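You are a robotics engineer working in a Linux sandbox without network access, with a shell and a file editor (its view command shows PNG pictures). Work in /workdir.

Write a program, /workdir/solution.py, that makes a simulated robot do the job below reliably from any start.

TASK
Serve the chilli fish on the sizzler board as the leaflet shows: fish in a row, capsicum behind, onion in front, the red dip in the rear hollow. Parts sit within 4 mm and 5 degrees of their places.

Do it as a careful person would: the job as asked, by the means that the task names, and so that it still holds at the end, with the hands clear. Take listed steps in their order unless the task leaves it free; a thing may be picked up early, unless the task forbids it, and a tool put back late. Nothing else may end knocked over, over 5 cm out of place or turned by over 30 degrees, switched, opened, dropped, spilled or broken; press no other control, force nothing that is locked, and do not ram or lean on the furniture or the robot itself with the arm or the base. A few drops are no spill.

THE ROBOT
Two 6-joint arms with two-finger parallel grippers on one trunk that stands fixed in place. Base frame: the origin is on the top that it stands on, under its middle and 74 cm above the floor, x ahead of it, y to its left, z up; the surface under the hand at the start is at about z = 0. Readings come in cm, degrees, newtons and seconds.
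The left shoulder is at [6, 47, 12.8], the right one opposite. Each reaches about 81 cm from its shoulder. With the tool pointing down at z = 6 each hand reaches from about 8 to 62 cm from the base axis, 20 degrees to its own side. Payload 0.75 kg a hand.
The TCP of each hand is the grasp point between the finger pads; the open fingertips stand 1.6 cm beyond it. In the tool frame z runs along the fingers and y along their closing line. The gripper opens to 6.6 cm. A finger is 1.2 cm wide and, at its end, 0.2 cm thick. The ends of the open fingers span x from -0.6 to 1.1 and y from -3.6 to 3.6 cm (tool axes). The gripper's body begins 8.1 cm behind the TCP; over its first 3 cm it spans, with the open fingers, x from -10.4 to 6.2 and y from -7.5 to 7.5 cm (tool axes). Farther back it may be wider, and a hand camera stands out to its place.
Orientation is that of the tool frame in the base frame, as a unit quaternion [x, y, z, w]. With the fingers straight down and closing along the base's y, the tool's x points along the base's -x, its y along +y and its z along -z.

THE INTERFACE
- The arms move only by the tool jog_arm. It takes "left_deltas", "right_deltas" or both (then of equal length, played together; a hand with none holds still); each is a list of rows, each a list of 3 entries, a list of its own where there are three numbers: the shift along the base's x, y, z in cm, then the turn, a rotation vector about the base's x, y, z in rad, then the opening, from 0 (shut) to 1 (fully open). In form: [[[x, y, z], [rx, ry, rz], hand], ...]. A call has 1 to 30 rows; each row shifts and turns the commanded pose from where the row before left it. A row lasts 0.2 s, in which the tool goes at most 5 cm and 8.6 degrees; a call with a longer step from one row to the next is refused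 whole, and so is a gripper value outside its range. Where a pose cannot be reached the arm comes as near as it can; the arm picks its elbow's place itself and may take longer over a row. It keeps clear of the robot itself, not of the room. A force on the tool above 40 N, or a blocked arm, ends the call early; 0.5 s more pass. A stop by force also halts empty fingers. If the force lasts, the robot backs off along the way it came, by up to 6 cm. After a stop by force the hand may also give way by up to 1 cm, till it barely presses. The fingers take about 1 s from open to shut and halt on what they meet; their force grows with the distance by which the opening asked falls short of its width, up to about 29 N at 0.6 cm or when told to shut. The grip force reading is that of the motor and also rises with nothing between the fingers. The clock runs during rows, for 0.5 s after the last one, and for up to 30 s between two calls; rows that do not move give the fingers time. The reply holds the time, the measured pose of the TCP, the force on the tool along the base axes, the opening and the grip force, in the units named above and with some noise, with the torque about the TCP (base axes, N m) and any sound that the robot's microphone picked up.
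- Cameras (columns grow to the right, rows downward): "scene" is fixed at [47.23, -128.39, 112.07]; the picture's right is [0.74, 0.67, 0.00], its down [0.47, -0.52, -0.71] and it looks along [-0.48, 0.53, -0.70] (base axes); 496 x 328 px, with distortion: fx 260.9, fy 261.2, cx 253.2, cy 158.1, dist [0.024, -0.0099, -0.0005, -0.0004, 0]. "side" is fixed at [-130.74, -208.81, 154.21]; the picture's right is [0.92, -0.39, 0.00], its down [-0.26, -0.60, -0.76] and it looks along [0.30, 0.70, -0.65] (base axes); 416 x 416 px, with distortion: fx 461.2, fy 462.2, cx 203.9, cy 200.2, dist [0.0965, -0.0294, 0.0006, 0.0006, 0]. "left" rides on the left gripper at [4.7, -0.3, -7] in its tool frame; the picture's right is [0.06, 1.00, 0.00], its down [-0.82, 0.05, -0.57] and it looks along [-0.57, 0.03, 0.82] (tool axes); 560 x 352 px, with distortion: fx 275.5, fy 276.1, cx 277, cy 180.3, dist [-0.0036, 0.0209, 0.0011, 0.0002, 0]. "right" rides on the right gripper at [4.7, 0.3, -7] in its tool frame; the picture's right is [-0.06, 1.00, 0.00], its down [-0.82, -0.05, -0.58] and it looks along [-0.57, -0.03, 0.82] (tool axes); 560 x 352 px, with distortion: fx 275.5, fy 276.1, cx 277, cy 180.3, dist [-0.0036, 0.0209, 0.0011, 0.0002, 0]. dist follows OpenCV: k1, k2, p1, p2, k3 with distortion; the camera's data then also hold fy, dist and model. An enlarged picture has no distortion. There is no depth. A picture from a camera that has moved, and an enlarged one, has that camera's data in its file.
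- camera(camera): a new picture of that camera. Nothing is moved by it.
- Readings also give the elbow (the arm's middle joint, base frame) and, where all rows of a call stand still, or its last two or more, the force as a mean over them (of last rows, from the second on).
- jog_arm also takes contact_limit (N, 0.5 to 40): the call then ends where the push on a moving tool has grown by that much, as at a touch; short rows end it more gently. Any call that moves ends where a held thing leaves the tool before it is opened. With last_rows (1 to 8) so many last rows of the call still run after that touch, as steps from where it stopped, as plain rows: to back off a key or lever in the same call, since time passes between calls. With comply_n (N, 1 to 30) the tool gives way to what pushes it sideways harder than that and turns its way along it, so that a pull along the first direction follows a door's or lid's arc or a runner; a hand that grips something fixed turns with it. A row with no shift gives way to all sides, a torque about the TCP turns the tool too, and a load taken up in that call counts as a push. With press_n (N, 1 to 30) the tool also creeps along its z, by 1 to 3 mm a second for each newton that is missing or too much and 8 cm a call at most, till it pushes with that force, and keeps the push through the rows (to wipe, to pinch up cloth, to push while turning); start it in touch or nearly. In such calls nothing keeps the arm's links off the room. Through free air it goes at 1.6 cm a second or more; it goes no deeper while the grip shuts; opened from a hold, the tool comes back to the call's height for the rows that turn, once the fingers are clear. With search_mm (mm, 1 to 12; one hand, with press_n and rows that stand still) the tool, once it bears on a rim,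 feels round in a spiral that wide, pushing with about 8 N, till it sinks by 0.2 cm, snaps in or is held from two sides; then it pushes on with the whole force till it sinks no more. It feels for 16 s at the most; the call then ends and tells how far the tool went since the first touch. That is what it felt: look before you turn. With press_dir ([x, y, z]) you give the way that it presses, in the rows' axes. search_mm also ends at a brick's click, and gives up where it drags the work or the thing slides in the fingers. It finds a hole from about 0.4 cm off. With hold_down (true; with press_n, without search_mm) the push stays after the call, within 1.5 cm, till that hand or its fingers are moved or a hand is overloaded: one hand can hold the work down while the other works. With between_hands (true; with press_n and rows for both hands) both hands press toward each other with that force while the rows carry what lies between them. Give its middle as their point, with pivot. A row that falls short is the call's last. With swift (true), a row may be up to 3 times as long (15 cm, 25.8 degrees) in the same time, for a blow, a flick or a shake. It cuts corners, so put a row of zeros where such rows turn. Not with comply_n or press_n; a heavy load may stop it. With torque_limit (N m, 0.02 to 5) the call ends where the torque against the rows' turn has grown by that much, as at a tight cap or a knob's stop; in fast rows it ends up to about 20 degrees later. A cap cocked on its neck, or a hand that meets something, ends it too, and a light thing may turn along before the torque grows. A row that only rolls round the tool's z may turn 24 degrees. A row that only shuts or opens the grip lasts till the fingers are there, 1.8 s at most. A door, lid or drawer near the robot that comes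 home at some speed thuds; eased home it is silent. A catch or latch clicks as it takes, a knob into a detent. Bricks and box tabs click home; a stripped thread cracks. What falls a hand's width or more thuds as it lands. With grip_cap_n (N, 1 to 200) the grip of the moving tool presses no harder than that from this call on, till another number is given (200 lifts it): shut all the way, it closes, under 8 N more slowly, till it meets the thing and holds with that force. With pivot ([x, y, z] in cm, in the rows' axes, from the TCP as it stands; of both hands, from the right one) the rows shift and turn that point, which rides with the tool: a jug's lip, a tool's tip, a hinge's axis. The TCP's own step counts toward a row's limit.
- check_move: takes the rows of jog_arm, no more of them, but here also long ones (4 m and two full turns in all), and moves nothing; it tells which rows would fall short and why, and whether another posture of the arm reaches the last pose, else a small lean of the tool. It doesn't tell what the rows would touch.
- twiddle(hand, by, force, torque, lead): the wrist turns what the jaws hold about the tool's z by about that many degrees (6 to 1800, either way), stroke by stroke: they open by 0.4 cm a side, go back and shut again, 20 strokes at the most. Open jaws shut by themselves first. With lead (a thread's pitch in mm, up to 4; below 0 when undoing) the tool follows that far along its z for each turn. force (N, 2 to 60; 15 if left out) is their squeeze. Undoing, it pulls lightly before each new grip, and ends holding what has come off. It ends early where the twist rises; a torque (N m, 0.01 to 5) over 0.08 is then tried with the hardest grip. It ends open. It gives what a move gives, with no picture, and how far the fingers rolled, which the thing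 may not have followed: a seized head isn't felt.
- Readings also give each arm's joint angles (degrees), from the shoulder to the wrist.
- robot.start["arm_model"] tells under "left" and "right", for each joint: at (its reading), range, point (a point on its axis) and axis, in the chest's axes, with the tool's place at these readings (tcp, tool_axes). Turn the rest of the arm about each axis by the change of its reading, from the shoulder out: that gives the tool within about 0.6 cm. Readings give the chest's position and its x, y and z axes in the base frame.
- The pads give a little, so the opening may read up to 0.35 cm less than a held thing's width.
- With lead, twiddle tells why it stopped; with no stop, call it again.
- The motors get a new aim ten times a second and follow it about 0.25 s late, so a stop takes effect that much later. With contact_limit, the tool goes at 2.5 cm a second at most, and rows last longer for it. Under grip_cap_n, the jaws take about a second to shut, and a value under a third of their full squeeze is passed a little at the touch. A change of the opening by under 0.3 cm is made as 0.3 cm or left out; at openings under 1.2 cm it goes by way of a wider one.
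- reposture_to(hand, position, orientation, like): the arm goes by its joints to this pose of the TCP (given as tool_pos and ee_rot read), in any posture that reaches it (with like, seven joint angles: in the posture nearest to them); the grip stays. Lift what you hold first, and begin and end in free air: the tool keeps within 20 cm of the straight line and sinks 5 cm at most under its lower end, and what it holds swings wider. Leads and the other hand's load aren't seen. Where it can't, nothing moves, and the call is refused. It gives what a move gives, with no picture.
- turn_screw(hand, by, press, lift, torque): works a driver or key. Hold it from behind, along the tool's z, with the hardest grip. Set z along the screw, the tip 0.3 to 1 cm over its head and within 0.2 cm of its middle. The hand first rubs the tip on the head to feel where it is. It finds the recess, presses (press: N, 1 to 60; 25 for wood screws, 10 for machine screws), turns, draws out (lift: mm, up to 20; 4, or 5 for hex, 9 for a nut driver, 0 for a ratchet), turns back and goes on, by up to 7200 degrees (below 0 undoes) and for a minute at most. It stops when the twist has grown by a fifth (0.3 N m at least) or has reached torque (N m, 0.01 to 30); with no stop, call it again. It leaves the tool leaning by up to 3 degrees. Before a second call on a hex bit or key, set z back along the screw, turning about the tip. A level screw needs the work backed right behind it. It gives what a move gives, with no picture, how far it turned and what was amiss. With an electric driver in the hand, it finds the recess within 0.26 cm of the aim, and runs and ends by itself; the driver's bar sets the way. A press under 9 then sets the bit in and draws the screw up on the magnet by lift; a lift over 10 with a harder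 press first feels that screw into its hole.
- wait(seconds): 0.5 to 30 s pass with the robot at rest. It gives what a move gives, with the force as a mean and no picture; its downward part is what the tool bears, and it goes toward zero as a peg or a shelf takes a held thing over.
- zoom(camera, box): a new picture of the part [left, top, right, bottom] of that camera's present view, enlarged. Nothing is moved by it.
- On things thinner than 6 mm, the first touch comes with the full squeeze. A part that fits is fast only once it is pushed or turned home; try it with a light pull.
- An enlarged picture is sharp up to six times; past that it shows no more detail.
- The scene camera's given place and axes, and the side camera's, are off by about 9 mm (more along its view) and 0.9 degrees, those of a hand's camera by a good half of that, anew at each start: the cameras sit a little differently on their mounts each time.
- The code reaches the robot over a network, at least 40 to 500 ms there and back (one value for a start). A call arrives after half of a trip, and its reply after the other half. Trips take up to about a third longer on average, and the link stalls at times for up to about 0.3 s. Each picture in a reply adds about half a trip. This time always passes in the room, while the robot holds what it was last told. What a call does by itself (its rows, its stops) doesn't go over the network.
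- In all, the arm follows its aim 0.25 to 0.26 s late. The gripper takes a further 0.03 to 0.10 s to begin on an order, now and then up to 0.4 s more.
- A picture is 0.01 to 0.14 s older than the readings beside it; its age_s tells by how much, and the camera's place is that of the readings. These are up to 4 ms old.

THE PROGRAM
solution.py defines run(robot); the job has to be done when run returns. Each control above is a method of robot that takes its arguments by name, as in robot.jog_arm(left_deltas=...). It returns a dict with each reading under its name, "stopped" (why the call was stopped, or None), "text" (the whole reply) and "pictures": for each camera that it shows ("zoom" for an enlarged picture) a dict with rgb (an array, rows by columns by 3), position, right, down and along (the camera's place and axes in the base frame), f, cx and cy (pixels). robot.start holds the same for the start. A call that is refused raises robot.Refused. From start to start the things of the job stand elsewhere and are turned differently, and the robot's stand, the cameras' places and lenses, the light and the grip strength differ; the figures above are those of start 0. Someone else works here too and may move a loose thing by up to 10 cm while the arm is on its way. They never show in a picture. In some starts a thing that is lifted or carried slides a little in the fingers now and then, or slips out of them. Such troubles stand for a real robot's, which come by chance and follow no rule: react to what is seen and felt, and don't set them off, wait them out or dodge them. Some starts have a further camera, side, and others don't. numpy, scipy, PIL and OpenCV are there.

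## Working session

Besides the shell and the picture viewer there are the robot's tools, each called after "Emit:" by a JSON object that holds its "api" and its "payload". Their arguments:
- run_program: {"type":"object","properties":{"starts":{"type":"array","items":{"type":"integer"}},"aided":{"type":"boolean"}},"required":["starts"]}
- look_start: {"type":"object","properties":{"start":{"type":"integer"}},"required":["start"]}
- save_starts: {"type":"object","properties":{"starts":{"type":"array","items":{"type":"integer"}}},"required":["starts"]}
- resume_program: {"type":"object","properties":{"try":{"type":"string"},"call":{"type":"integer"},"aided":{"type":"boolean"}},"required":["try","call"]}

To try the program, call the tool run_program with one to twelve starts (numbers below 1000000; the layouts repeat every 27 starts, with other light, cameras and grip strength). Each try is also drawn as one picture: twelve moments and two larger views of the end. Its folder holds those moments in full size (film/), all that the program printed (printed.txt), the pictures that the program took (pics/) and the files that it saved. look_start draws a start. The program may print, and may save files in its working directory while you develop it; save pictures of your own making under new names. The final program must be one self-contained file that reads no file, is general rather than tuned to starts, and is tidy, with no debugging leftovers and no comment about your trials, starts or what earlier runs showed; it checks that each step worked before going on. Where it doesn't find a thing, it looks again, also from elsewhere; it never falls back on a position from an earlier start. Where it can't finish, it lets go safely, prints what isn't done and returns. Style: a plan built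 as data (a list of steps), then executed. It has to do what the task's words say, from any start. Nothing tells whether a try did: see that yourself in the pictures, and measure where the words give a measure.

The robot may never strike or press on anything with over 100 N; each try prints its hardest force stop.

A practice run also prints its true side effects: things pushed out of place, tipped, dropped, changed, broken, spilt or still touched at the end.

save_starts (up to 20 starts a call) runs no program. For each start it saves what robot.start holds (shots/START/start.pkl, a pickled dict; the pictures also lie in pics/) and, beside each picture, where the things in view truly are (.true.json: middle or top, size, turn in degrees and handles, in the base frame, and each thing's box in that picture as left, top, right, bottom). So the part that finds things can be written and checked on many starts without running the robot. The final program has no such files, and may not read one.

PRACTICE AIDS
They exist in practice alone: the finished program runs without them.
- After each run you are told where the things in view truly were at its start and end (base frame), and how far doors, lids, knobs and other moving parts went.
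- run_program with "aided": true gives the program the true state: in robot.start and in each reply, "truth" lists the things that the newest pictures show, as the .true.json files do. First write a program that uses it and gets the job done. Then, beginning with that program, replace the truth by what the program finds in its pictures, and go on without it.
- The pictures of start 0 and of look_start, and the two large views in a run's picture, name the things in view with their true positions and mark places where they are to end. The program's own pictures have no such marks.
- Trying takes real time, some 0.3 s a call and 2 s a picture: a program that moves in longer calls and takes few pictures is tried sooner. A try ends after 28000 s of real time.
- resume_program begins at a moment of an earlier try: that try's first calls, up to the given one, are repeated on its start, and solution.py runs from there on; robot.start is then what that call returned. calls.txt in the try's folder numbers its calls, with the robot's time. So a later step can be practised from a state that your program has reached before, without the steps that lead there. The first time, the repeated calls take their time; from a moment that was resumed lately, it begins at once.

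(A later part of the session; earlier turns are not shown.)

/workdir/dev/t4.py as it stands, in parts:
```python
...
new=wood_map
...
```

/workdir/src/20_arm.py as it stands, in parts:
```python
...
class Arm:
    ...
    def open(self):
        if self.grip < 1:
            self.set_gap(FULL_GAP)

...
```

```bash
cd /workdir && cat src/70_work.py
```

```text
# ------------------------------------------------------------------ the work

# Places for the hands, as x, y to the hand's own side, yaw toward that side, and lean.
PARK = (26, 40, 0, 0)
SURVEYS = [[(43, 14, 0, 0), (28, 6, 0, -18), (25, 26, 0, -18), (37, 34, 0, -18), (43, 54, 0, -18), (28, 54, 0, -18)],
           [(32, 58, 0, -12), (34, 46, 70, -6), (34, 42, -70, -6), (32, 24, -90, -6), (30, 8, -90, -6), (30, 6, 0, -6)]]
# Where the hands look at the board from, as x, y to the hand's own side and z, to calibrate the joints.
BOARD_LOOKS = [(-4, 36, 14), (2, 28, 24), (10, 24, 16), (0, 10, 14), (-14, 6, 13), (-12, 18, 25), (-18, 24, 13)]
# A step is given up after so many moves; each trouble counts as three.
PATIENCE = 30


def close(first, second):
    """Whether two poses are only a small correction apart."""
    return apart(first, second) < 1.5 and twist(first, second) < 20


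def slide_of(tool):
    """The way up that runs along the fingers' faces."""
    return unit(UP - tool[2, 1] * tool[:3, 1])


class Load:
    """A thing in hand. Its hold is its pose in the tool frame, and its origin where it was taken from."""

    def __init__(self, arm, thing, grip, shape):
        self.arm, self.thing, self.grip, self.shape, self.origin = arm, thing, grip, shape, thing.frame
        self.hold = self.first_hold = inverse(arm.pose) @ thing.frame

    def cloud(self):
        return place(self.hold, self.thing.kind.cloud)

    def swung(self, frame, angle):
        """A pose turned about the pinch, the way that the thing's weight pulls."""
        pinch = self.grip.pinch
        sag = unit(np.cross(place(frame, self.thing.kind.cloud.mean(0)) - place(frame, pinch), -UP))
        return shifted(frame @ pose(pinch), np.r_[0, 0, 0, sag * np.radians(angle)]) @ pose(-pinch)

    def space(self):
        """The points in the tool frame that the thing fills, as it lies now and as it would if it sagged."""
        sagged = self.first_hold @ self.swung(np.eye(4), self.thing.kind.sway)
        return np.vstack([self.cloud(), place(sagged, self.thing.kind.cloud)])

    def guesses(self, tool):
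        """Poses that the thing may have now: as it was taken, as last seen, slid down, or swung about the pinch."""
        frame = tool @ self.hold
        swung = [self.swung(frame, angle) for angle in (7, 14, -7, 21, -14, 28, -21, 35)]
        guesses = [tool @ self.first_hold, frame, moved(frame, -0.6 * slide_of(tool)), *swung]
        return guesses[1:] if self.thing.kind.bears else guesses

    def measure(self, view):
        """Takes up how the thing lies between the fingers."""
        kind = self.thing.kind
        if self.arm.gap < max(self.grip.width - 1.2, 0.15):
            raise Trouble("the %s has left the fingers" % kind.name)
        sigma = ((0.1, 0.1, 0.1, 0.08, 0.08, 0.03) if kind.bears else
                 (0.2, 0.2, 0.2, 0.04, 0.04, 0.04 if kind.turns == 1 else 0.001))
        found = best((fit(self.shape, [view], guess, sigma, 0.7, (), self.grip.pinch)
                      for guess in self.guesses(view.tool)), 0.92 if kind.bears else 0.75)
        note("   feel", "%.2f %d %.2f" % found[1:], offset(view.tool @ self.first_hold @ pose(self.grip.pinch), found.frame @ pose(self.grip.pinch)) * [1, 1, 1, 57, 57, 57], "tilt %.1f gap %.2f" % (tilt_of(found.frame), self.arm.gap), truly(view, self.thing, found.frame))  #DBG
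        if found.share > 0.4:
            self.hold = inverse(view.tool) @ found.frame
        elif len(self.shape.outline(view, found.frame)[0]) > 14:
            raise Trouble("the %s does not lie in the fingers as it should" % kind.name)
        self.thing.frame = view.tool @ self.hold

    def held(self):
        return self.arm.gap > 0.2 and "left the tool" not in (self.arm.reply["stopped"] or "")

    def setting(self, frame):
        """The tool pose that sets the thing down at a pose, and how much higher it first touches."""
        kind, held = self.thing.kind, self.grip.tool @ self.hold
        level = levelled(held, self.grip.pinch)
        if kind.turns > 1:
            return frame @ pose(-level[:3, 3]) @ self.grip.tool, 0.0
        tool = frame @ inverse(level) @ self.grip.tool
        return tool, place(frame, kind.cloud)[:, 2].min() - place(tool, self.cloud())[:, 2].min()


class Waiter:
    """Serves things with both arms, one arm at a time."""

    def __init__(self, robot, plan):
        self.arms = [Arm(robot, side) for side in ("left", "right")]
        self.plan, self.scene, self.load = plan, None, None
        self.served = {}                        # the steps that are done, each with its thing
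        self.passed = set()                     # the steps that have been done at some time
        self.spent = collections.Counter()      # the moves and troubles of each step
        self.aim = np.eye(4)                    # the tool pose last tried
        self.mishaps = []                       # the tool poses at which something went wrong
        self.troubles = {}                      # what last went wrong in each step

    # Looking round.

    def stand(self, arm, x, y, yaw, lean):
        arm.drift = np.eye(4)
        goal = tool_pose((x, arm.sign * y, 23), arm.sign * yaw, lean)
        if self.scene is None:
            arm.glide(goal, 3.0)
        else:
            self.travel(arm, goal)

    def park(self, arm):
        if apart(arm.pose, flat(PARK[0], arm.sign * PARK[1])) > 3:
            self.stand(arm, *PARK)

    def sweep(self, places):
        views = []
        for arm in self.arms:
            self.take_over(arm)
            for spot in places:
                self.stand(arm, *spot)
                arm.open()
                views.append(arm.look())
        return views

    def calibrate(self):
        """Finds how the cameras sit and how far the joints' readings are off. Gives the views taken."""
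        for arm in self.arms:
            arm.bias = np.zeros(6)
        views = self.sweep(SURVEYS[0])
        for arm in self.arms:
            share = calibrate_mount(arm, [view for view in views if view.arm is arm])
            note("mount", arm.side, "%.2f" % share)  #DBG
            if share < 0.6:
                raise Trouble("the %s camera does not show the fingers as it should" % arm.side)
        for view in views:
            view.update()
        board, score = Overhead(views, "is wood", 2.0).find(36.6, 22, range(-180, 0, 3), 1)[0]
        if score < 0.3:
            raise Trouble("the board is not to be seen")
        for arm in self.arms[::-1]:
            self.take_over(arm)
            for x, y, z in BOARD_LOOKS:
                spot, target = place(flat(*board[:3, 3]), [(x, arm.sign * y, z), (0, arm.sign * 4, 2)])
                toward = target - spot
                lean = np.clip(np.degrees(np.arctan2(np.hypot(*toward[:2]) + 4, 7 - toward[2])) - 28, -12, 15)
                goal = arm.drawn_in(tool_pose(spot, np.degrees(np.arctan2(toward[1], toward[0])), lean))
                if arm.strain(moved(goal, -0.5 * UP)) <= 1 or arm.strain(goal) <= 1:
                    arm.glide(goal, 3.0)
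                    views.append(arm.look())
        board, shares = calibrate_joints(views, board)
        note("board", board[:2, 3], yaw_of(board), np.array(shares), *(np.degrees(arm.bias) for arm in self.arms))  #DBG
        if np.percentile(shares, 35) < 0.55:
            raise Trouble("the views of the board do not agree")
        return views

    def survey(self):
        """Takes in the whole scene anew; looks again from elsewhere if something is missing."""
        views = self.sweep(SURVEYS[0]) if self.scene else self.calibrate()
        before, self.scene = self.scene, Scene(views, self.scene)
        if self.scene.missing():
            self.scene = Scene(views + self.sweep(SURVEYS[1]), before, tumbled=True)
        note("SURVEY, missing", self.scene.missing())  #DBG
        self.served = {step: thing for step in self.served if self.scene.all(step.on)
                       for thing in self.scene.all(step.what) if self.error(step, thing.frame) < 1.6 * step.lenience}

    def align(self, view, bearer, spot):
        """Aligns a view with a bearer round a spot; a served dish helps with the board. Gives the doubt."""
        for dish in self.scene.all("dish"):
            if bearer.kind.name == "board" and dish in self.served.values():
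                self.scene.align(view, dish, spot)
        return self.scene.align(view, bearer, spot)

    def anchor(self, view, thing, seen, height):
        """Corrects the arm's drift so that a thing is seen where it is known to be, and measures those round it."""
        spot = place(thing.frame, thing.kind.middle)
        view.arm.drift = moved(view.arm.drift, (spot - place(seen, thing.kind.middle)) * [1, 1, height])
        view.update()
        for other in self.scene.things:
            if other not in (thing, *self.served.values()) and not other.kind.bears and other.outside(spot) < 6:
                near = self.scene.sight(other, view, reach=0.4)
                if near.share > 0.6:
                    other.frame = self.scene.standing(other.kind, near.frame)

    def measure(self, view, thing):
        """Finds where a thing stands. The doubt of the fit that it gives includes that about the thing's bearer."""
        bearer = self.scene.bearer_of(thing)
        doubt = self.align(view, bearer, place(thing.frame, thing.kind.middle))
        found = self.scene.sight(thing, view, 0.68)
        note("   measure", thing.kind.name, "%.2f %d %.2f" % found[1:], found.frame[:3, 3], "%.1f" % yaw_of(found.frame), truly(view, thing, found.frame))  #DBG
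        on_tray = bearer.kind.name == "tray"
        if found.share > 0.55:
            thing.frame = self.scene.standing(thing.kind, found.frame)
            self.anchor(view, thing, found.frame, on_tray or np.isinf(doubt))
        return found._replace(doubt=0.0 if on_tray else min(max(found.doubt, doubt), 1.0))

    def home(self, arm, thing, enough):
        """Finds where the hand is against a thing that it is about to take. Gives the view."""
        kind, view, bearer = thing.kind, arm.look(), self.scene.bearer_of(thing)
        spot = place(thing.frame, kind.middle)
        aligned = bearer.kind.name != "tray" and self.align(view, bearer, spot) < np.inf
        found = self.scene.sight(thing, view, enough)
        note("   home", kind.name, "%.2f %d %.2f" % found[1:], found.frame[:3, 3], "%.1f" % yaw_of(found.frame), truly(view, thing, found.frame))  #DBG
        if found.share > 0.45:
            if twist(found.frame, thing.frame) > 3 and found.count >= 22:
                thing.frame = flat(*spot, yaw_of(found.frame)) @ pose(-kind.middle)
            self.anchor(view, thing, found.frame, not aligned)
        elif found.count >= 22:
            raise Trouble("the %s is not where it was" % kind.name)
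        return view

    def viewpoint(self, thing, tried, leans=(-16, -8, 0, 10, 20, 30)):
        """An arm and a tool pose for as steep a view of a thing as some leans allow, unlike those tried."""
        length, width, _ = np.ptp(thing.kind.cloud, axis=0)
        spot = place(thing.frame, thing.kind.cloud.mean(0) * [1, 1, 0] + UP)
        back, choices = (12 + 0.6 * length) * np.array([-0.3, 0, 0.95]), []
        for arm in self.arms:
            for yaw in range(0, 360, 15):
                for lean in leans:
                    tool = tool_pose(spot, yaw, lean) @ pose(-arm.mount[:3, 3] - back)
                    way = np.linalg.norm(offset(arm.pose, tool) * [1, 1, 1, 10, 10, 10])
                    endwise = (length - width) / 4 * abs(np.cos(np.radians(yaw - yaw_of(thing.frame))))
                    slant = abs(lean + 14) / (5 if thing.kind.bears else 15)
                    cost = 2 * arm.strain(tool) + slant + way / 25 + endwise
                    choices.append((cost + shunned(tool, self.mishaps + tried, 4), arm, tool))
        cost, arm, tool = min(choices, key=lambda choice: choice[0])
        if np.isinf(cost):
            raise Trouble("the %s is out of reach" % thing.kind.name)
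        return arm, tool

    def inspect(self, thing, marginal=lambda frame: False):
        """Brings a hand's camera over a thing and measures it. Gives the last view.

        While that leaves doubt, or marginal holds for the pose found, it looks from elsewhere too.
        """
        tried, frames, weights, upright = [], [], [], not thing.kind.lies
        while len(tried) < 3:
            arm, self.aim = self.viewpoint(thing, tried)
            tried.append(self.aim)
            view = self.look_from(arm, self.aim)
            found = self.measure(view, thing)
            upright = upright or found.share > (0.78 if thing.kind.turns == 1 else 0.86)
            if not upright and (found.share < 0.55 or len(tried) == 2):
                beside = [self.look_from(arm, self.aim @ pose((0, y, 0))) for y in (3.8, -3.8)]
                self.scene.examine(thing, [view, *beside])
                if not thing.upright():
                    return view
                frames, weights, upright = [], [], True
            elif found.share > 0.55:
                frames.append(thing.frame)
                weights.append(min(found.share / 0.7, 1) ** 8 / (found.doubt ** 2 + 0.05 ** 2))
                steps = [offset(thing.frame, frame) for frame in frames]
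                thing.frame = shifted(thing.frame, np.average(steps, 0, weights))
                if upright and sum(weights) > 95 and found.share > 0.66 and not marginal(thing.frame):
                    break
        if not frames:
            raise Trouble("the %s is not where it was" % thing.kind.name)
        return view

    def check_level(self, thing):
        """Looks at a glass from a slant, for one that leans on its hollow's edge seems from above to be in place."""
        kind, tried, frames, sigma = thing.kind, [], [], (0.4, 0.4, 0.3, 0.15, 0.15, 0.001)
        while len(tried) < 4 and len(frames) < 2:
            arm, self.aim = self.viewpoint(thing, tried, leans=[20])
            tried.append(self.aim)
            view = self.look_from(arm, self.aim)
            self.align(view, self.scene.bearer_of(thing), place(thing.frame, kind.middle))
            guess = self.scene.sight(thing, view, 0.68).frame
            found = fit(kind.shape, [view], guess, sigma, 0.4, self.scene.in_front(thing), kind.middle)
            note("   LEVEL", kind.name, "%.2f %d %.2f" % found[1:], "tilt %.1f" % tilt_of(found.frame), truly(view, thing, found.frame))  #DBG
            if found.share > 0.75:
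                frames.append(found.frame)
        if frames and np.mean([tilt_of(frame) for frame in frames]) > 4.2:
            thing.kind = Tumbled(kind, self.scene.lay(thing, max(frames, key=tilt_of)))

    # Moving.

    def take_over(self, arm):
        for other in self.arms:
            if other is not arm:
                self.park(other)

    def travel(self, arm, goal, step=2.5):
        """Takes the hand and what it holds to a pose, or as near above it as keeps them clear of everything."""
< truncated lines 276-277 >
...  if self.load:
            points, margin = np.vstack([points, self.load.space()]), 1.0
        relief = self.scene.relief(self.load and self.load.thing)
        tools = arm.way(goal, step)
        lifts = []
        for tool in tools:
            spots = place(arm.drawn_in(moved(tool, 3 * UP)), points) - 3 * UP
            lifts.append(max((relief.top(spots, 1.2) + margin - spots[:, 2]).max(), 0))
        lifts = ndimage.maximum_filter1d(lifts, 3)
        if lifts[0] > 0.3:
            arm.glide(moved(tools[0], lifts[0] * UP), 1.5)
        if apart(arm.pose, goal) > 9:
            arm.drift = np.eye(4)
        tools = [arm.drawn_in(moved(tool, lift * UP)) for tool, lift in zip(tools, lifts)]
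        arm.follow(tools[1:])
        if arm.miss(tools[-1]) > 0.8:
            arm.go(tools[-1], within=0.8)

    def look_from(self, arm, tool):
        self.take_over(arm)
        self.travel(arm, tool)
        arm.open()
        return arm.look()

    def grasp(self, arm, thing, grip):
        """Closes the fingers on a thing. Gives it as a load."""
        kind = thing.kind
        self.aim = thing.frame @ grip.tool
        self.take_over(arm)
        self.travel(arm, self.aim @ pose((0, 0, -6)))
        self.home(arm, thing, 0.68)
        relief = self.scene.relief(thing)
        room = room_for(kind, thing.frame, grip, relief)
        if room is None:
            raise Trouble("there is no room for the fingers at the %s" % kind.name)
        arm.set_gap(opening(grip, room))
        hand = place(thing.frame @ grip.tool, hand_cloud(opening(grip, room), grip.width))
        low = np.clip((relief.top(hand) + 0.1 - hand[:, 2]).max(), 0, kind.brush)
        high = max(kind.cloud[:, 2].max() + 0.5 - place(grip.tool, TIP)[2], 1.5)
        slide = slide_of(self.aim)
        for height, step in ((high, 1.5), (low + 0.35, 0.6)):
            arm.go(moved(thing.frame @ grip.tool, height * slide), step, 0.12, 2)
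            view = self.home(arm, thing, 0.45)
        shape = kind.shape if kind.bears else Trace(kind.shape, view, thing.frame, self.scene.in_front(thing))
        self.aim = moved(thing.frame @ grip.tool, low * slide)
        arm.go(self.aim, 0.3, 0.15, 4, press=kind.force + 3)
        note("  at", room, offset(arm.pose, self.aim), arm.force)  #DBG
        if arm.pose[2, 3] - self.aim[2, 3] > (0.15 if arm.force[2] > 12 else 0.3):
            raise Trouble("the fingers do not get down beside the %s" % kind.name)
        arm.set_gap(0, grip_cap_n=kind.force)
        note("  shut", arm.gap, grip.width, arm.reply[arm.side + "_finger_force"])  #DBG
        if arm.gap >= grip.width + 0.2:
            self.mishaps += closing_alike(self.aim)
            raise Trouble("something else is between the fingers beside the %s" % kind.name)
        if arm.gap <= max(grip.width - 0.75, 0.2):
            raise Trouble("the fingers did not close on the %s" % kind.name)
        return Load(arm, thing, grip, shape)

    def nudge(self, load, frame):
        """Slides a thing to a pose without lifting it, so that what it bears stays in place."""
        arm, thing = load.arm, load.thing
        for _ in range(3):
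            load.measure(arm.look())
            if apart(thing.frame, frame) < 0.06 and twist(thing.frame, frame) < 0.4:
                break
            shift = frame @ inverse(flat(*thing.frame[:2, 3], frame[2, 3], yaw_of(thing.frame)))
            note("  nudge", offset(arm.pose, shift @ arm.pose) * [1, 1, 1, 57, 57, 57], arm.force)  #DBG
            arm.go(shift @ arm.pose, 0.2, 0.06, 2)
        self.withdraw(load, frame)

    def lift(self, load):
        self.load, arm = load, load.arm
        lever = np.linalg.norm(load.thing.kind.cloud - load.grip.pinch, axis=1).max()
        arm.go(arm.drawn_in(moved(arm.pose, (0.8 + 0.3 * lever) * UP)), 0.8)
        load.measure(arm.look())

    def aim_load(self, station):
        """Looks at the thing in hand and at where it is to go. Gives its setting."""
        load, frame, view = self.load, station.frame, self.load.arm.look()
        load.measure(view)
        if not close(load.origin, frame):
            self.align(view, station.bearer, place(frame, load.grip.pinch * [1, 1, 0]))
        note("  put", offset(load.arm.pose, load.setting(frame)[0]) * [1, 1, 1, 57, 57, 57], "%.2f" % load.setting(frame)[1])  #DBG
        return load.setting(frame)

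    def put(self, station):
        """Sets down the thing in hand. It is let go high enough that the fingers do not drag what is under them."""
        arm, thing, grip, frame = self.load.arm, self.load.thing, self.load.grip, station.frame
        kind, self.aim = thing.kind, frame @ grip.tool
        self.travel(arm, self.load.setting(frame)[0])
        tool, touch = self.aim_load(station)
        arm.go(arm.drawn_in(moved(tool, max(arm.pose[2, 3] - tool[2, 3], touch + 1) * UP)), 1.0, 0.15, 2)
        tool, touch = self.aim_load(station)
        arm.go(arm.drawn_in(moved(tool, (touch + 0.9) * UP)), 0.8, 0.1, 2)
        tool, touch = self.aim_load(station)
        hover = 0.4 if station.bearer.kind.name == "dish" else 0.7
        arm.go(arm.drawn_in(moved(tool, (touch + hover) * UP)), 0.3, 0.07, 3)
        hand = place(tool, hand_cloud(arm.gap + 1, arm.gap))
        drop = np.clip((self.scene.relief(thing).top(hand) + 0.45 - hand[:, 2]).max(), kind.drop, 0.25)
        for rub in kind.rubs:
            arm.follow(arm.way(moved(tool, frame[:3, :2] @ rub + drop * UP), 0.25)[1:], 3)
            note("  rub", offset(arm.pose, tool) * [1, 1, 1, 57, 57, 57], arm.force)  #DBG
        arm.go(moved(tool, drop * UP), 0.3, 0.15, 1)
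        note("  set", offset(arm.pose, tool) * [1, 1, 1, 57, 57, 57], arm.force, "drop %.2f" % drop)  #DBG
        self.withdraw(self.load, frame)

    def withdraw(self, load, frame):
        """Opens the fingers as far as there is room, and lifts them off a thing that stands at a pose."""
        arm = load.arm
        room = room_for(load.thing.kind, frame, load.grip, self.scene.relief(load.thing)) or ROOMS[-1]
        arm.set_gap(max(opening(load.grip, room), arm.gap + 0.6))
        self.release(load.thing, frame)
        arm.glide(moved(arm.pose, 2.8 * slide_of(arm.pose)), 0.6)

    def release(self, thing, frame):
        """Takes note that a thing has been let go at a pose."""
        if not thing.upright():
            spot, thing.kind = place(frame, thing.kind.middle), KINDS[thing.kind.name]
            frame = self.scene.standing(thing.kind, flat(*spot, yaw_of(frame)))
        thing.frame, self.load = frame, None

    def put_back(self):
        """Lowers the thing in hand to where it came from or, failing that, where it is. Gives its pose."""
        load, arm = self.load, self.load.arm
        with contextlib.suppress(Trouble):
            tool, touch = load.setting(load.origin)
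            self.travel(arm, tool)
            arm.go(moved(tool, (touch / 2 + 0.2) * UP), 0.5, 0.3, 1)
            return load.origin
        frame = levelled(arm.pose @ load.hold, load.grip.pinch)
        frame[2, 3] = self.scene.relief(load.thing).top(place(frame, load.thing.kind.cloud)).max()
        if load.held():
            with contextlib.suppress(Trouble):
                arm.glide(moved(load.setting(frame)[0], 0.3 * UP), 0.5)
        return frame

    def let_go(self):
        """After trouble: sets down what is still held, and lifts the hands clear."""
        if load := self.load:
            self.release(load.thing, self.put_back() if load.held() else load.origin)
            load.arm.set_gap(max(load.arm.gap + 0.6, load.grip.width + 0.5))
        for arm in self.arms:
            if arm.pose[2, 3] < 15:
                arm.set_gap(max(arm.grip * FULL_GAP, arm.gap + 0.6 * (arm.grip == 0)))
                arm.glide(moved(arm.pose, 5 * slide_of(arm.pose)), 1.0)

    # Serving.

    def places(self, step):
        """A step's place by its bearer as that stands, and by the board."""
        bearers = [self.scene.one(step.on).frame, self.scene.one("board").frame @ flat(*DISH_SEAT)]
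        return [frame @ flat(*step.seat) for frame in bearers[:1 + (step.on == "dish")]]

    def goal(self, step):
        places = self.places(step)
        return Station(self.scene.one(step.on), shifted(places[0], offset(places[0], places[-1]) / 2), 0.0)

    def error(self, step, frame):
        """How far a pose is off a step's place, as a multiple of what the step allows."""
        twists = [twist(frame, goal) * (KINDS[step.what].turns == 1) for goal in self.places(step)]
        return max(max(apart(frame, goal) for goal in self.places(step)) / step.shift, max(twists) / step.twist)

    def choose(self, step):
        """The thing for a step: the one at its place, or else one that has strayed, or the easiest to bring."""
        goal, things = self.goal(step), self.scene.all(step.what)
        loose = [thing for thing in things if thing not in self.served.values()]
        places = [self.goal(other).frame for other in self.plan if other.what == step.what and other is not step]
        spare = [thing for thing in loose if all(apart(thing.frame, frame) > 1.5 for frame in places)]
        if not spare:
            raise Trouble("no %s is to be seen" % step.what)
        near = min(spare, key=lambda thing: apart(thing.frame, goal.frame))
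        if len(spare) == 1 or self.scene.bearer_of(near).kind.name == "dish":
            return near
        return min(spare, key=lambda thing: first_leg(self.scene, self.arms, thing, goal, self.mishaps).cost
                   + apart(thing.frame, goal.frame) / 50)

    def check_neighbours(self, view, thing):
        """Takes back the steps whose things, next to one just set down, look as if they had been pushed."""
        for step, other in list(self.served.items()):
            if other is not thing and not other.kind.bears and other.outside(thing.frame[:3, 3]) < 5:
                near = self.scene.sight(other, view)
                if near.count > 25 and (near.share < 0.5 or self.error(step, near.frame) > 1.5):
                    note("UNSERVE", step.what, near.share, self.error(step, near.frame))  #DBG
                    del self.served[step]

    def move(self, thing, station):
        """Takes a thing one leg of the way to a station, or with none to a rest. Gives that leg."""
        leg = first_leg(self.scene, self.arms, thing, station, self.mishaps)
        if np.isinf(leg.cost):
            raise Trouble("there is no way to move the %s" % thing.kind.name)
        note("LEG", leg.arm.side, leg.grip.pinch, leg.grip.width, "tip %.2f lean %d" % (place(leg.grip.tool, TIP)[2], np.degrees(np.arcsin(leg.grip.tool[2, 0]))), "cost %.1f" % leg.cost, leg.start[:2, 3], "->", leg.end.frame[:3, 3], "%d" % yaw_of(leg.end.frame), "tilt %d" % tilt_of(leg.end.frame))  #DBG
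        thing.frame = leg.start
        load = self.grasp(leg.arm, thing, leg.grip)
        if thing.kind.bears and close(leg.start, leg.end.frame):
            self.nudge(load, leg.end.frame)
        else:
            self.lift(load)
            self.put(leg.end)
        return leg

    def make_way(self, step, thing):
        """Takes to a rest whatever has strayed onto the place where a step's thing is to go."""
        goal = self.goal(step)
        footprint = place(goal.frame, 0.9 * KINDS[step.what].cloud)

        def in_the_way(other):
            return self.scene.bearer_of(other) is goal.bearer and Relief([other.levels()]).top(footprint).any()

        for other in self.scene.things:
            if other is not thing and not other.kind.bears and in_the_way(other):
                self.inspect(other)
                if in_the_way(other):
                    note("IN THE WAY", other.kind.name)  #DBG
                    self.served = {done: served for done, served in self.served.items() if served is not other}
                    self.move(other, None)

    def serve(self, step):
        """Brings a thing to its place and checks it there. The more often it has been moved, the more is let pass."""
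        thing = self.choose(step)
        for moves in itertools.count():
            limit = step.lenience if step in self.passed and not moves else np.interp(moves, (2, 6), (1, step.lenience))
            view = self.inspect(thing, lambda frame: min(limit, 1.05) < self.error(step, frame) < limit + 0.5)
            if isinstance(thing.kind.shape, Dip) and self.error(step, thing.frame) < 4:
                self.check_level(thing)
            note("CHECK", step.what, moves, "%.2f %.1f" % (apart(thing.frame, self.goal(step).frame), wrap(yaw_of(thing.frame) - yaw_of(self.goal(step).frame))), "t=%d" % max(arm.reply["t"] for arm in self.arms), verdict(step))  #DBG
            if thing.upright() and self.error(step, thing.frame) < limit:
                self.served[step] = thing
                self.passed.add(step)
                self.spent[step] = min(self.spent[step], PATIENCE - 6)
                if moves:
                    self.check_neighbours(view, thing)
                return
            self.spent[step] += 1
            if self.spent[step] > PATIENCE:
                raise Trouble("the %s cannot be brought to its place" % step.what)
            self.make_way(step, thing)
            leg = self.move(thing, self.goal(step))
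            if thing.kind.bears and not close(leg.start, leg.end.frame):
                self.survey()
                thing = self.choose(step)

    def next_step(self, urgent):
        """The first step that is neither done nor given up; none if the first of all has been given up."""
        steps = [step for step in urgent + self.plan if step not in self.served and self.spent[step] < PATIENCE]
        return steps[0] if steps and self.spent[self.plan[0]] < PATIENCE else None

    def go_through(self):
        """Does or checks each step of the plan in its order.

        After trouble it looks round and goes on from there, first of all with what may have been dropped.
        """
        self.served, unsure, urgent = {}, self.scene is None, []
        while step := self.next_step(urgent):
            try:
                if unsure:
                    self.let_go()
                    self.survey()
                else:
                    self.serve(step)
                    urgent = []
                unsure = False
            except Trouble as trouble:
                note("TROUBLE", step.what, trouble)  #DBG
                self.spent[step] += 3
                self.mishaps.append(self.aim)
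                self.troubles[step], unsure = trouble, True
                urgent = [step] if self.load else urgent

    def work(self):
        """Goes through the plan till a whole round finds everything in its place."""
        spent = None
        while spent != self.spent:
            spent = self.spent.copy()
            note("ROUND")  #DBG
            self.go_through()

    def leave(self):
        self.let_go()
        for arm in self.arms:
            self.park(arm)
```

```bash
cd /workdir && python3 - <<'EOF'
import os,re
from PIL import Image,ImageDraw
d='runs/038_start1133/'
calls={int(l.split()[0]):float(l.split()[1]) for l in open(d+'calls.txt') if l[0].isdigit()}
ps=sorted(p for p in os.listdir(d+'pics') if p.endswith('.png'))
print(len(ps),ps[:6],ps[-3:])
cams=[int(l.split()[0]) for l in open(d+'calls.txt') if l[0].isdigit() and l.split()[-1]=='camera']
print(len(cams))
ps=[p for p in ps if not p.startswith('000')]
ps.sort(key=lambda p:int(p.split('_')[0]))
sel=[(p,c) for p,c in zip(ps,cams) if 1340<calls[c]<1640]
print(len(sel))
sel=sel[:70]
W,H=200,126
im=Image.new('RGB',(W*10,H*7))
dr=ImageDraw.Draw(im)
for i,(p,c) in enumerate(sel):
    im.paste(Image.open(d+'pics/'+p).resize((W,H)),(i%10*W,i//10*H));dr.text((i%10*W+2,i//10*H+2),'%s %d'%(p[:-4],calls[c]),fill='yellow')
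im.save('dev/m1133.png')
EOF
```

```text
532 ['000_left.png', '000_right.png', '000_scene.png', '000_side.png', '003_left.png', '006_left.png'] ['994_right.png', '997_left.png', '999_left.png']
528
61
```

View /workdir/dev/m1133.png

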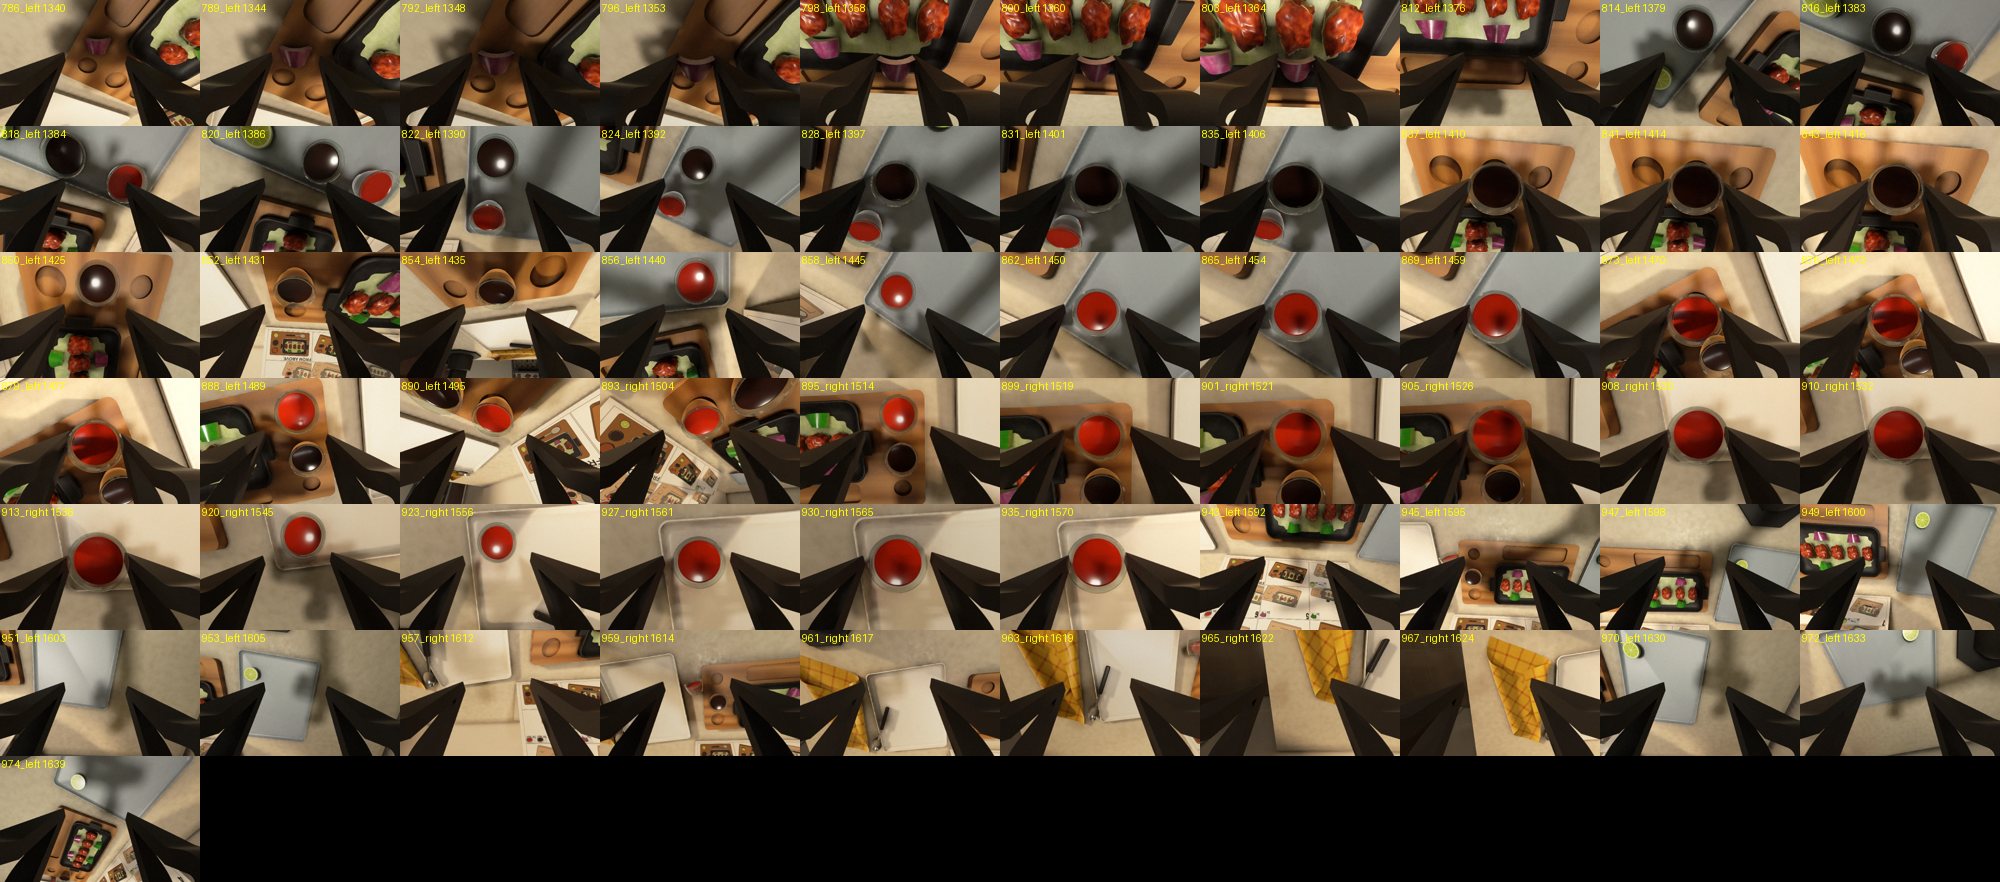

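```bash
cd /workdir && cat src/60_scene.py && sed -n 95,186p src/55_kinds.py
```

```text
# ------------------------------------------------------------------ the table and what is on it

class Thing:
    def __init__(self, kind, frame):
        self.kind, self.frame = kind, frame

    def upright(self):
        return not isinstance(self.kind, Tumbled)

    def cloud(self):
        return place(self.frame, self.kind.cloud)

    def levels(self):
        return [place(self.frame, level) for level in self.kind.levels]

    def outside(self, spot):
        """How far a spot lies outside of the thing, seen from above; below 0 within it."""
        hull = cv2.convexHull(np.float32(self.cloud()[:, :2]))
        return -cv2.pointPolygonTest(hull, (float(spot[0]), float(spot[1])), True)


class Relief:
    """A map of heights, from the levels of some bodies."""
    cell, corner, size = 0.1, np.array([0.0, -80.0]), (800, 1600)

    def __init__(self, bodies):
        self.maps = {0: np.zeros(self.size, np.float32)}
        for levels in bodies:
            layer = np.zeros(self.size, np.float32)
            for level in levels:
                corners = np.int32((level[:, :2] - self.corner) / self.cell * 16)[:, ::-1]
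                cv2.fillConvexPoly(layer, np.ascontiguousarray(corners), float(level[:, 2].max()), shift=4)
            np.maximum(self.maps[0], layer, out=self.maps[0])

    def top(self, points, keep=0):
        """The greatest height within keep cm of points; the least if keep is below 0."""
        if keep not in self.maps:
            spread = cv2.dilate if keep > 0 else cv2.erode
            self.maps[keep] = spread(self.maps[0], disc(2 * round(abs(keep) / self.cell) + 1))
        cells = np.clip(np.rint((points[..., :2] - self.corner) / self.cell), 0, np.array(self.size) - 1).astype(int)
        return self.maps[keep][cells[..., 0], cells[..., 1]]


def cloth_levels(views):
    """The outline of the napkin, as something to keep the fingers off."""
    overhead = Overhead(views, "is cloth", 0.5)
    labels, count = ndimage.label(ndimage.binary_opening(closed(np.float32(overhead.value)) > 0.5, iterations=5))
    sizes = np.bincount(labels.ravel())[1:]
    if count == 0 or sizes.max() * overhead.cell ** 2 < 80:
        return []
    return [at_height(cv2.convexHull(np.float32(overhead.grid[labels == sizes.argmax() + 1][:, :2]))[:, 0], 0.9)]


class Scene:
    """The things on the table as last seen, all standing level at the height of what is under them.

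    With tumbled, a patch of the right colour counts as a thing even if the upright outline does not fit it.
    """

    def __init__(self, views, before=None, tumbled=False):
        self.things, self.fixtures = [], before.fixtures if before else []
        for kind in KINDS.values():
            self.find(kind, views, before.all(kind.name) if before else [])
            if self.all("board") and not self.fixtures:
                shoulders = [at_height(circle(11) + arm.shoulder[:2], 1.1) for arm in {view.arm for view in views}]
                self.fixtures = [shoulders, self.leaflet_levels(), cloth_levels(views)]
        for kind in KINDS.values():
            if tumbled and kind.lies and kind.name in self.missing():
                self.add(kind, [(score, patch) for patch, score in self.patches(kind, views, 0.12)])

    def all(self, name):
        return [thing for thing in self.things if thing.kind.name == name]

    def one(self, name):
        if not self.all(name):
            raise Trouble("the %s is not to be seen" % name)
        return self.all(name)[0]

    def missing(self):
        return [name for name, kind in KINDS.items() if len(self.all(name)) < kind.count]

    def leaflet_levels(self):
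        """The leaflet leans back behind the board: steps that keep the hands out of that space."""
        x, y = self.one("board").frame[:2, 3]
        return [at_height(rounded_box(40, 44, 1) + [x + 36 + 0.72 * z, y], z + 1) for z in range(26)]

    def relief(self, without=None):
        return Relief(self.fixtures + [thing.levels() for thing in self.things if thing is not without])

    def bearers(self, kind):
        """The things that one of a kind may stand on."""
        return [thing for thing in self.things if thing.kind.bears and thing.kind is not kind and kind.grips]

    def bearer_of(self, thing):
        """What a thing stands on, or else the bearer nearest to it."""
        spot = place(thing.frame, thing.kind.middle)
        return min(self.bearers(thing.kind), key=lambda bearer: (max(bearer.outside(spot), 0), -bearer.frame[2, 3]))

    def standing(self, kind, frame):
        """A pose set level on what lies under it."""
        spread = block((-0.25, 0, 0.25), (-0.25, 0, 0.25), [0]) * [kind.blot.length, kind.blot.width, 0]
        foot = place(frame, kind.middle + spread)
        result = levelled(frame, kind.middle)
        result[2, 3] = np.median(Relief([thing.levels() for thing in self.bearers(kind)]).top(foot))
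        return result

    def in_front(self, thing):
        """The clouds of the things that may hide some of a thing."""
        return [other.cloud() for other in self.things
                if other is not thing and other.kind.grips and not (other.kind.bears and thing.kind.grips)]

    def patches(self, kind, views, least, besides=None):
        """The free patches that have a kind's colour and size, each with its score of at least so much."""
        blot, found = kind.blot, []
        floor = Relief([thing.levels() for thing in self.bearers(kind)]).top(Overhead.grid)
        overhead = Overhead(views, blot.colour, ndimage.median_filter(floor, 7) + blot.z)
        if kind.grips:
            green = kind.name in ("dish", "lime", "capsicum")
            overhead.value[Relief(self.fixtures).top(overhead.grid, 0.8) > (0 if green else 1)] = 0
            sweeps = [[0] if kind.turns > 2 else range(0, 180, 5 if blot.length > 6 else 20)]
        else:
            sweeps = [range(-135, -45, 3), range(-45, 45, 3)]
        for yaws in sweeps:
            found += [(frame, score) for frame, score in overhead.find(blot.length, blot.width, yaws, kind.count + 8)
                      if score > least and not self.taken(kind, frame, besides)][:kind.count + 1]
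        return found

    def find(self, kind, views, earlier):
        """Adds the things of a kind that the views show: where they last were, or else where their colour is."""
        fits = [self.refine(kind, thing.frame, views) for thing in earlier]
        candidates = [(found.share ** 2, found.frame) for found in fits if found.share > 0.5]
        note("keep", kind.name, np.array([found.share for found in fits]))  #DBG
        if sum(found.share > 0.7 for found in fits) < kind.count:
            for patch, score in self.patches(kind, views, 0.3):
                found = self.settle(kind, patch, views)
                note("find", kind.name, "%.2f" % score, patch[:2, 3], "%.2f" % found.share)  #DBG
                if found.share > 0.45:
                    candidates.append((score * found.share, found.frame))
        self.add(kind, candidates)

    def add(self, kind, candidates):
        """Adds the things of a kind that are still missing, at the free poses with the best scores."""
        for _, frame in sorted(candidates, key=lambda candidate: -candidate[0]):
            if kind.name in self.missing() and not self.taken(kind, frame @ flat(kind.blot.x)):
                self.things.append(Thing(kind, self.standing(kind, frame)))

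    def taken(self, kind, patch, besides=None):
        """Whether a patch of colour belongs to a fixture or to a thing already found."""
        spot = patch[:3, 3]
        if self.fixtures and Relief(self.fixtures).top(spot) > 1:
            return True
        rivals = [thing for thing in self.things if thing is not besides and not kind.may_lie_on(thing.kind)]
        return any(thing.outside(spot) < 0.3 for thing in rivals)

    def refine(self, kind, frame, views):
        """Fits a kind's outline near a pose, in the views that show that place best."""
        chosen = nearest(views, place(frame, kind.middle), 3 if kind.grips else 10)
        sigma, others, fits = (1, 1, 0.1, 0.005, 0.005, 0.3), self.in_front(Thing(kind, frame)), []
        for shape in filter(None, (kind.afar, kind.shape)):
            rough = fit(shape, chosen, self.standing(kind, frame), sigma, 1.0, others, kind.middle)
            fits.append(fit(shape, chosen, self.standing(kind, rough.frame), sigma, 0.5, others, kind.middle))
        return best(fits, 0.8)

    def settle(self, kind, patch, views):
        """Fits a kind's outline, either way round, to a patch of its colour."""
        fits = [self.refine(kind, patch @ flat(yaw=side) @ flat(-kind.blot.x), views)
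                for side in ((0, 180) if kind.turns == 1 else (0,))]
        if kind.name == "spoon":
            return max(fits, key=lambda found: edge_strength(
                BOWL_SHAPE, nearest(views, place(found.frame, BOWL_SHAPE.points.mean(0))), found.frame))
        return max(fits, key=lambda found: found.share)

    def examine(self, thing, views):
        """Finds, from some close views, how a thing lies that may have tumbled."""
        kind, fits = thing.kind, []
        patches = [patch for patch, _ in self.patches(kind, views, 0.12, thing) if apart(patch, thing.frame) < 4]
        if not patches:
            raise Trouble("the %s is not where it was" % kind.name)
        others = [other.cloud() for other in self.things if other.kind.turns > 2 and other is not thing]
        for lie in kind.lies:
            frame = self.standing(kind, patches[0]) @ pose(kind.middle) @ lie @ pose(-kind.middle)
            for reach in (1.0, 0.5):
                found = fit(kind.body, views, frame, (0.8, 0.8, 0.6, 0.3, 0.3, 0.3), reach, others, kind.middle)
                frame = found.frame
            fits.append(found)
        found = max(fits, key=lambda found: found.share + 0.03 * (tilt_of(found.frame) < 12))
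        note("   examine", kind.name, "best %.2f tilt %d" % (found.share, tilt_of(found.frame)), "upright %.2f" % max([0] + [f.share for f in fits if tilt_of(f.frame) < 12]), found.frame[:3, 3], truly(views[-1], thing, found.frame))  #DBG
        if found.share < 0.5:
            raise Trouble("it cannot be made out how the %s lies" % kind.name)
        lie = self.lay(thing, found.frame)
        if tilt_of(lie) > 12 or lie[2, 3] > 0.7:
            thing.kind = Tumbled(kind, lie)

    def lay(self, thing, frame):
        """Gives a thing the level frame that lies under a pose. Gives that pose in this frame."""
        axis = frame[:3, 0] if thing.kind.turns == 1 else np.cross(UP, frame[:3, 2])
        level = flat(*place(frame, thing.kind.middle), np.degrees(np.arctan2(axis[1], axis[0])))
        thing.frame = self.standing(thing.kind, level)
        return inverse(thing.frame) @ frame

    def align(self, view, bearer, spot):
        """Corrects the arm's drift so that, round a spot, a bearer shows where it stands. Gives the doubt."""
        pivot = place(inverse(bearer.frame), spot)
        sigma, others = (0.3, 0.3, 0.15, 0.01, 0.01, 0.01), self.in_front(bearer)
        fits = (fit(bearer.kind.shape, [view], bearer.frame, sigma, reach, others, pivot) for reach in (0.8, 0.3, 1.5))
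        found = best(itertools.islice(fits, 2), 0.7)
        if bearer.kind.name == "board" and found.count > 20:
            found = best(itertools.chain([found], fits), 0.7)
        note("   align", bearer.kind.name, "%.2f %d %.2f" % found[1:], offset(bearer.frame @ pose(pivot), found.frame @ pose(pivot)) * [1, 1, 1, 57, 57, 57])  #DBG
        if bearer.kind.name == "tray":
            if found.count < 40 or np.linalg.norm(place(found.frame, pivot) - spot) > 0.6:
                return np.inf
        elif found.share < 0.4 and found.count > 30:
            raise Trouble("the %s is not where it was" % bearer.kind.name)
        if found.share < 0.55:
            return np.inf
        view.arm.drift = bearer.frame @ inverse(found.frame) @ view.arm.drift
        view.update()
        return found.doubt

    def sight(self, thing, view, enough=-1, reach=0.7):
        """Fits a standing thing in a view where it was last seen; if not enough of it fits, a little to any side."""
        kind, others = thing.kind, self.in_front(thing)
        sigma = (0.6, 0.6, 0.12, 0.01, 0.01, 0.2 if kind.turns == 1 else 0.001)
        shifts = at_height(np.r_[[[0, 0]], circle(0.9, 6)[:6]], 0)
        return best((fit(kind.shape, [view], moved(thing.frame, shift), sigma, reach, others, kind.middle)
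                     for shift in shifts), enough)


def nearest(views, spot, count=3):
    """The views that show a spot from nearest and most steeply."""
    def merit(view):
        ring = spot + at_height(circle(2.5, 8), 0)
        return view.sees(ring).mean() ** 2 * unit(view.eye - spot)[2] ** 3 / np.linalg.norm(view.eye - spot)
    return sorted(views, key=merit)[-count:]



    def righted(self, most):
        """Its pose over a floor when it is rolled toward upright, by so many degrees at the most."""
        roll = np.clip(np.arctan2(self.lie[1, 2], self.lie[2, 2]), *np.radians([-most, most]))
        frame = pose(rotation=turn([roll, 0, 0])) @ pose(-self.middle)
        return moved(frame, (0.1 - place(frame, self.points)[:, 2].min()) * UP)


def opening(grip, room):
    return min(grip.width + 2 * room.opening, FULL_GAP)


def lies(sides, tilts):
    """Turns by some rolls and pitches, each way round."""
    return [flat(yaw=side) @ pose(rotation=turn(np.radians([*tilt, 0]))) for side in sides for tilt in tilts]


LEVEL_LIES = [flat(), flat(z=1.6)]
PIECE_LIES = lies((0, 180), [(roll, 0) for roll in range(0, 360, 45)] + [(0, 35), (0, -35)])


def chunk(name, colour, fringe):
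    skin = Skin(chunk_arch(), colour, fringe)
    corners = pinches((0, 1.0, 0.8), 90, 3.8, {0.25: 0, 0.45: 1.0}, 1.2)
    flanks = pinches((0, 0.35, 0.8), 90, 3.65, {0.25: 0}, 0.2, leans=(-10, 0, 10))
    across = pinches((0, 0, 1.4), 0, 2.45, {0.5: 0, 0.85: 0.3, 1.1: 0.8, 1.35: 2.5})
    return Kind(name, 2, skin, Blot("is " + name, 3.3, 2.2, 1.2, 0), layers(skin.points, (1.1, 1.4, 1.7)),
                flanks + corners + across, body=chunk_body("is " + name), lies=PIECE_LIES)


def fish():
    skin, tips = Fish(), {0.4: 0, 0.65: 0.3, 1.0: 0.8, 1.45: 4.0}
    lengthwise = [pinches((0, y, 1.3), 90, 4.55, tips, cost) for y, cost in ((0.35, 0), (0, 0.6), (0.7, 0.7))]
    across = [pinches((x, 0.08, 1.3), 0, 3.3, tips, cost) for x, cost in ((0, 0.2), (-0.6, 0.8), (0.6, 0.8))]
    return Kind("fish", 5, skin, Blot("is fish", 4.2, 3.0, 1.2, 0), layers(skin.points, (1.6, 1.9, 2.2, 2.45)),
                sum(lengthwise + across, []), body=skin, lies=PIECE_LIES)


def lime():
    rim = Patch(circle(1.985), 2.15, "pith", 0.25)
    return Kind("lime", 1, rim, Blot("is lime", 3.9, 3.9, 2.0, 0), [at_height(circle(2.03), 2.2)],
                pinches((0, 0, 1.9), 0, 4.05, {1.1: 0, 1.5: 1.0}), turns=24, body=rim,
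                lies=LEVEL_LIES + lies((0, 90, 180, 270), [(28, 0)]), afar=Patch(circle(1.625), 2.15, "flesh", 0.25))


def spoon():
    """Its handle is taken a little off the middle, so that one finger fits a narrow gap beside it."""
    handle = [pinches((x, y, 0.9), 0, 1.4, {0.4: 0, 0.75: 2.5}, cost)
              for x, cost in ((2.3, 0), (3.8, 1.0)) for y in (-0.2, 0.2)]
    neck = pinches((-0.7, 0, 0.7), 0, 0.75, {0.45: 0}, 2.0)
    levels = [at_height(rounded_box(6, 0.75, 0.3) + [-2, 0], 1.2), at_height(circle(1.0) * [2.7, 1.9] + [-6.7, 0], 1.2),
              at_height(rounded_box(8.7, 1.35, 0.2) + [5.03, 0], 1.42)]
    return Kind("spoon", 1, Spoon(), Blot("is handle", 8.6, 1.6, 1.0, 5.03), levels, sum(handle, neck),
                force=15, sway=10)


def dip(name, shape):
    return Kind(name + " dip", 1, shape, Blot("is " + name, 4.8, 4.8, 2.7, 0), [at_height(circle(2.8), 3.4)],
                pinches((0, 0, 3.3), 0, 5.6, {2.2: 0}), force=10, turns=24, body=shape, lies=LEVEL_LIES)


# The hollows of the board, as x, y, z and yaw in its frame.
DISH_SEAT = (-4.5, 2.6, 1.4, 0)
SPOON_SEAT = (-4.8, -7.8, 1.4, 0)
HOLLOWS = {"chilli dip": (13.8, 6.8, 1.4, 0), "soy dip": (13.8, -0.2, 1.4, 0), "lime": (13.8, -7.0, 1.4, 0)}

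KINDS = {kind.name: kind for kind in [
    Kind("board", 1, BOARD_SHAPE, Blot("is wood", 36.6, 22, 2.0, 0),
         [at_height(rounded_box(36.6, 22, 1.3), 2.0),
          place(flat(*DISH_SEAT), at_height(rounded_box(22.8, 13.9, 1.5), 0)),
          place(flat(*SPOON_SEAT), at_height(rounded_box(20, 4.4, 1), 0)),
          *(place(flat(*seat), at_height(circle(radius), 0))
            for seat, radius in zip(HOLLOWS.values(), (2.3, 2.3, 1.8)))],
         bears=True, turns=2),
    Kind("tray", 2, Patch(rounded_box(24, 30, 1.6), 1.3, "pale"), Blot("is tray", 24, 30, 1.0, 0),
         [at_height(rounded_box(24, 30, 1.6), 1.3), at_height(rounded_box(23.3, 29.3, 1.3), 0.4)], bears=True, turns=2),
    Kind("dish", 1, Leaf(LEAF_EDGE, 0.45, "leaf"), Blot("is leaf", 18.8, 10.2, 0.45, 0),
         [at_height(rounded_box(26.6, 4.4, 0.5), 2.0), at_height(rounded_box(23.4, 14.5, 2), 2.0),
          at_height(rounded_box(21.7, 12.8, 1.4), 0.45)],
         [grip for wall in (1, -1) for roll, cost in ((18, 0), (10, 3), (2, 7))
          for grip in pinches((0, 6.75 * wall, 1.3), 0, 0.7, {0.55: 0}, cost, -roll * wall, range(-35, 36, 5))],
         force=200, bears=True, brush=0.45, rubs=[(0, 0), (0, -0.45), (0, 0.4)], drop=0.25, sway=27),
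    dip("chilli", Dip(2.62, "bright red", -0.45)),
    dip("soy", Dip(2.79, "dark", 0.2)),
    chunk("capsicum", "green", -0.5),
    chunk("onion", "purple", -0.3),
    fish(),
    lime(),
    spoon(),
]}
```

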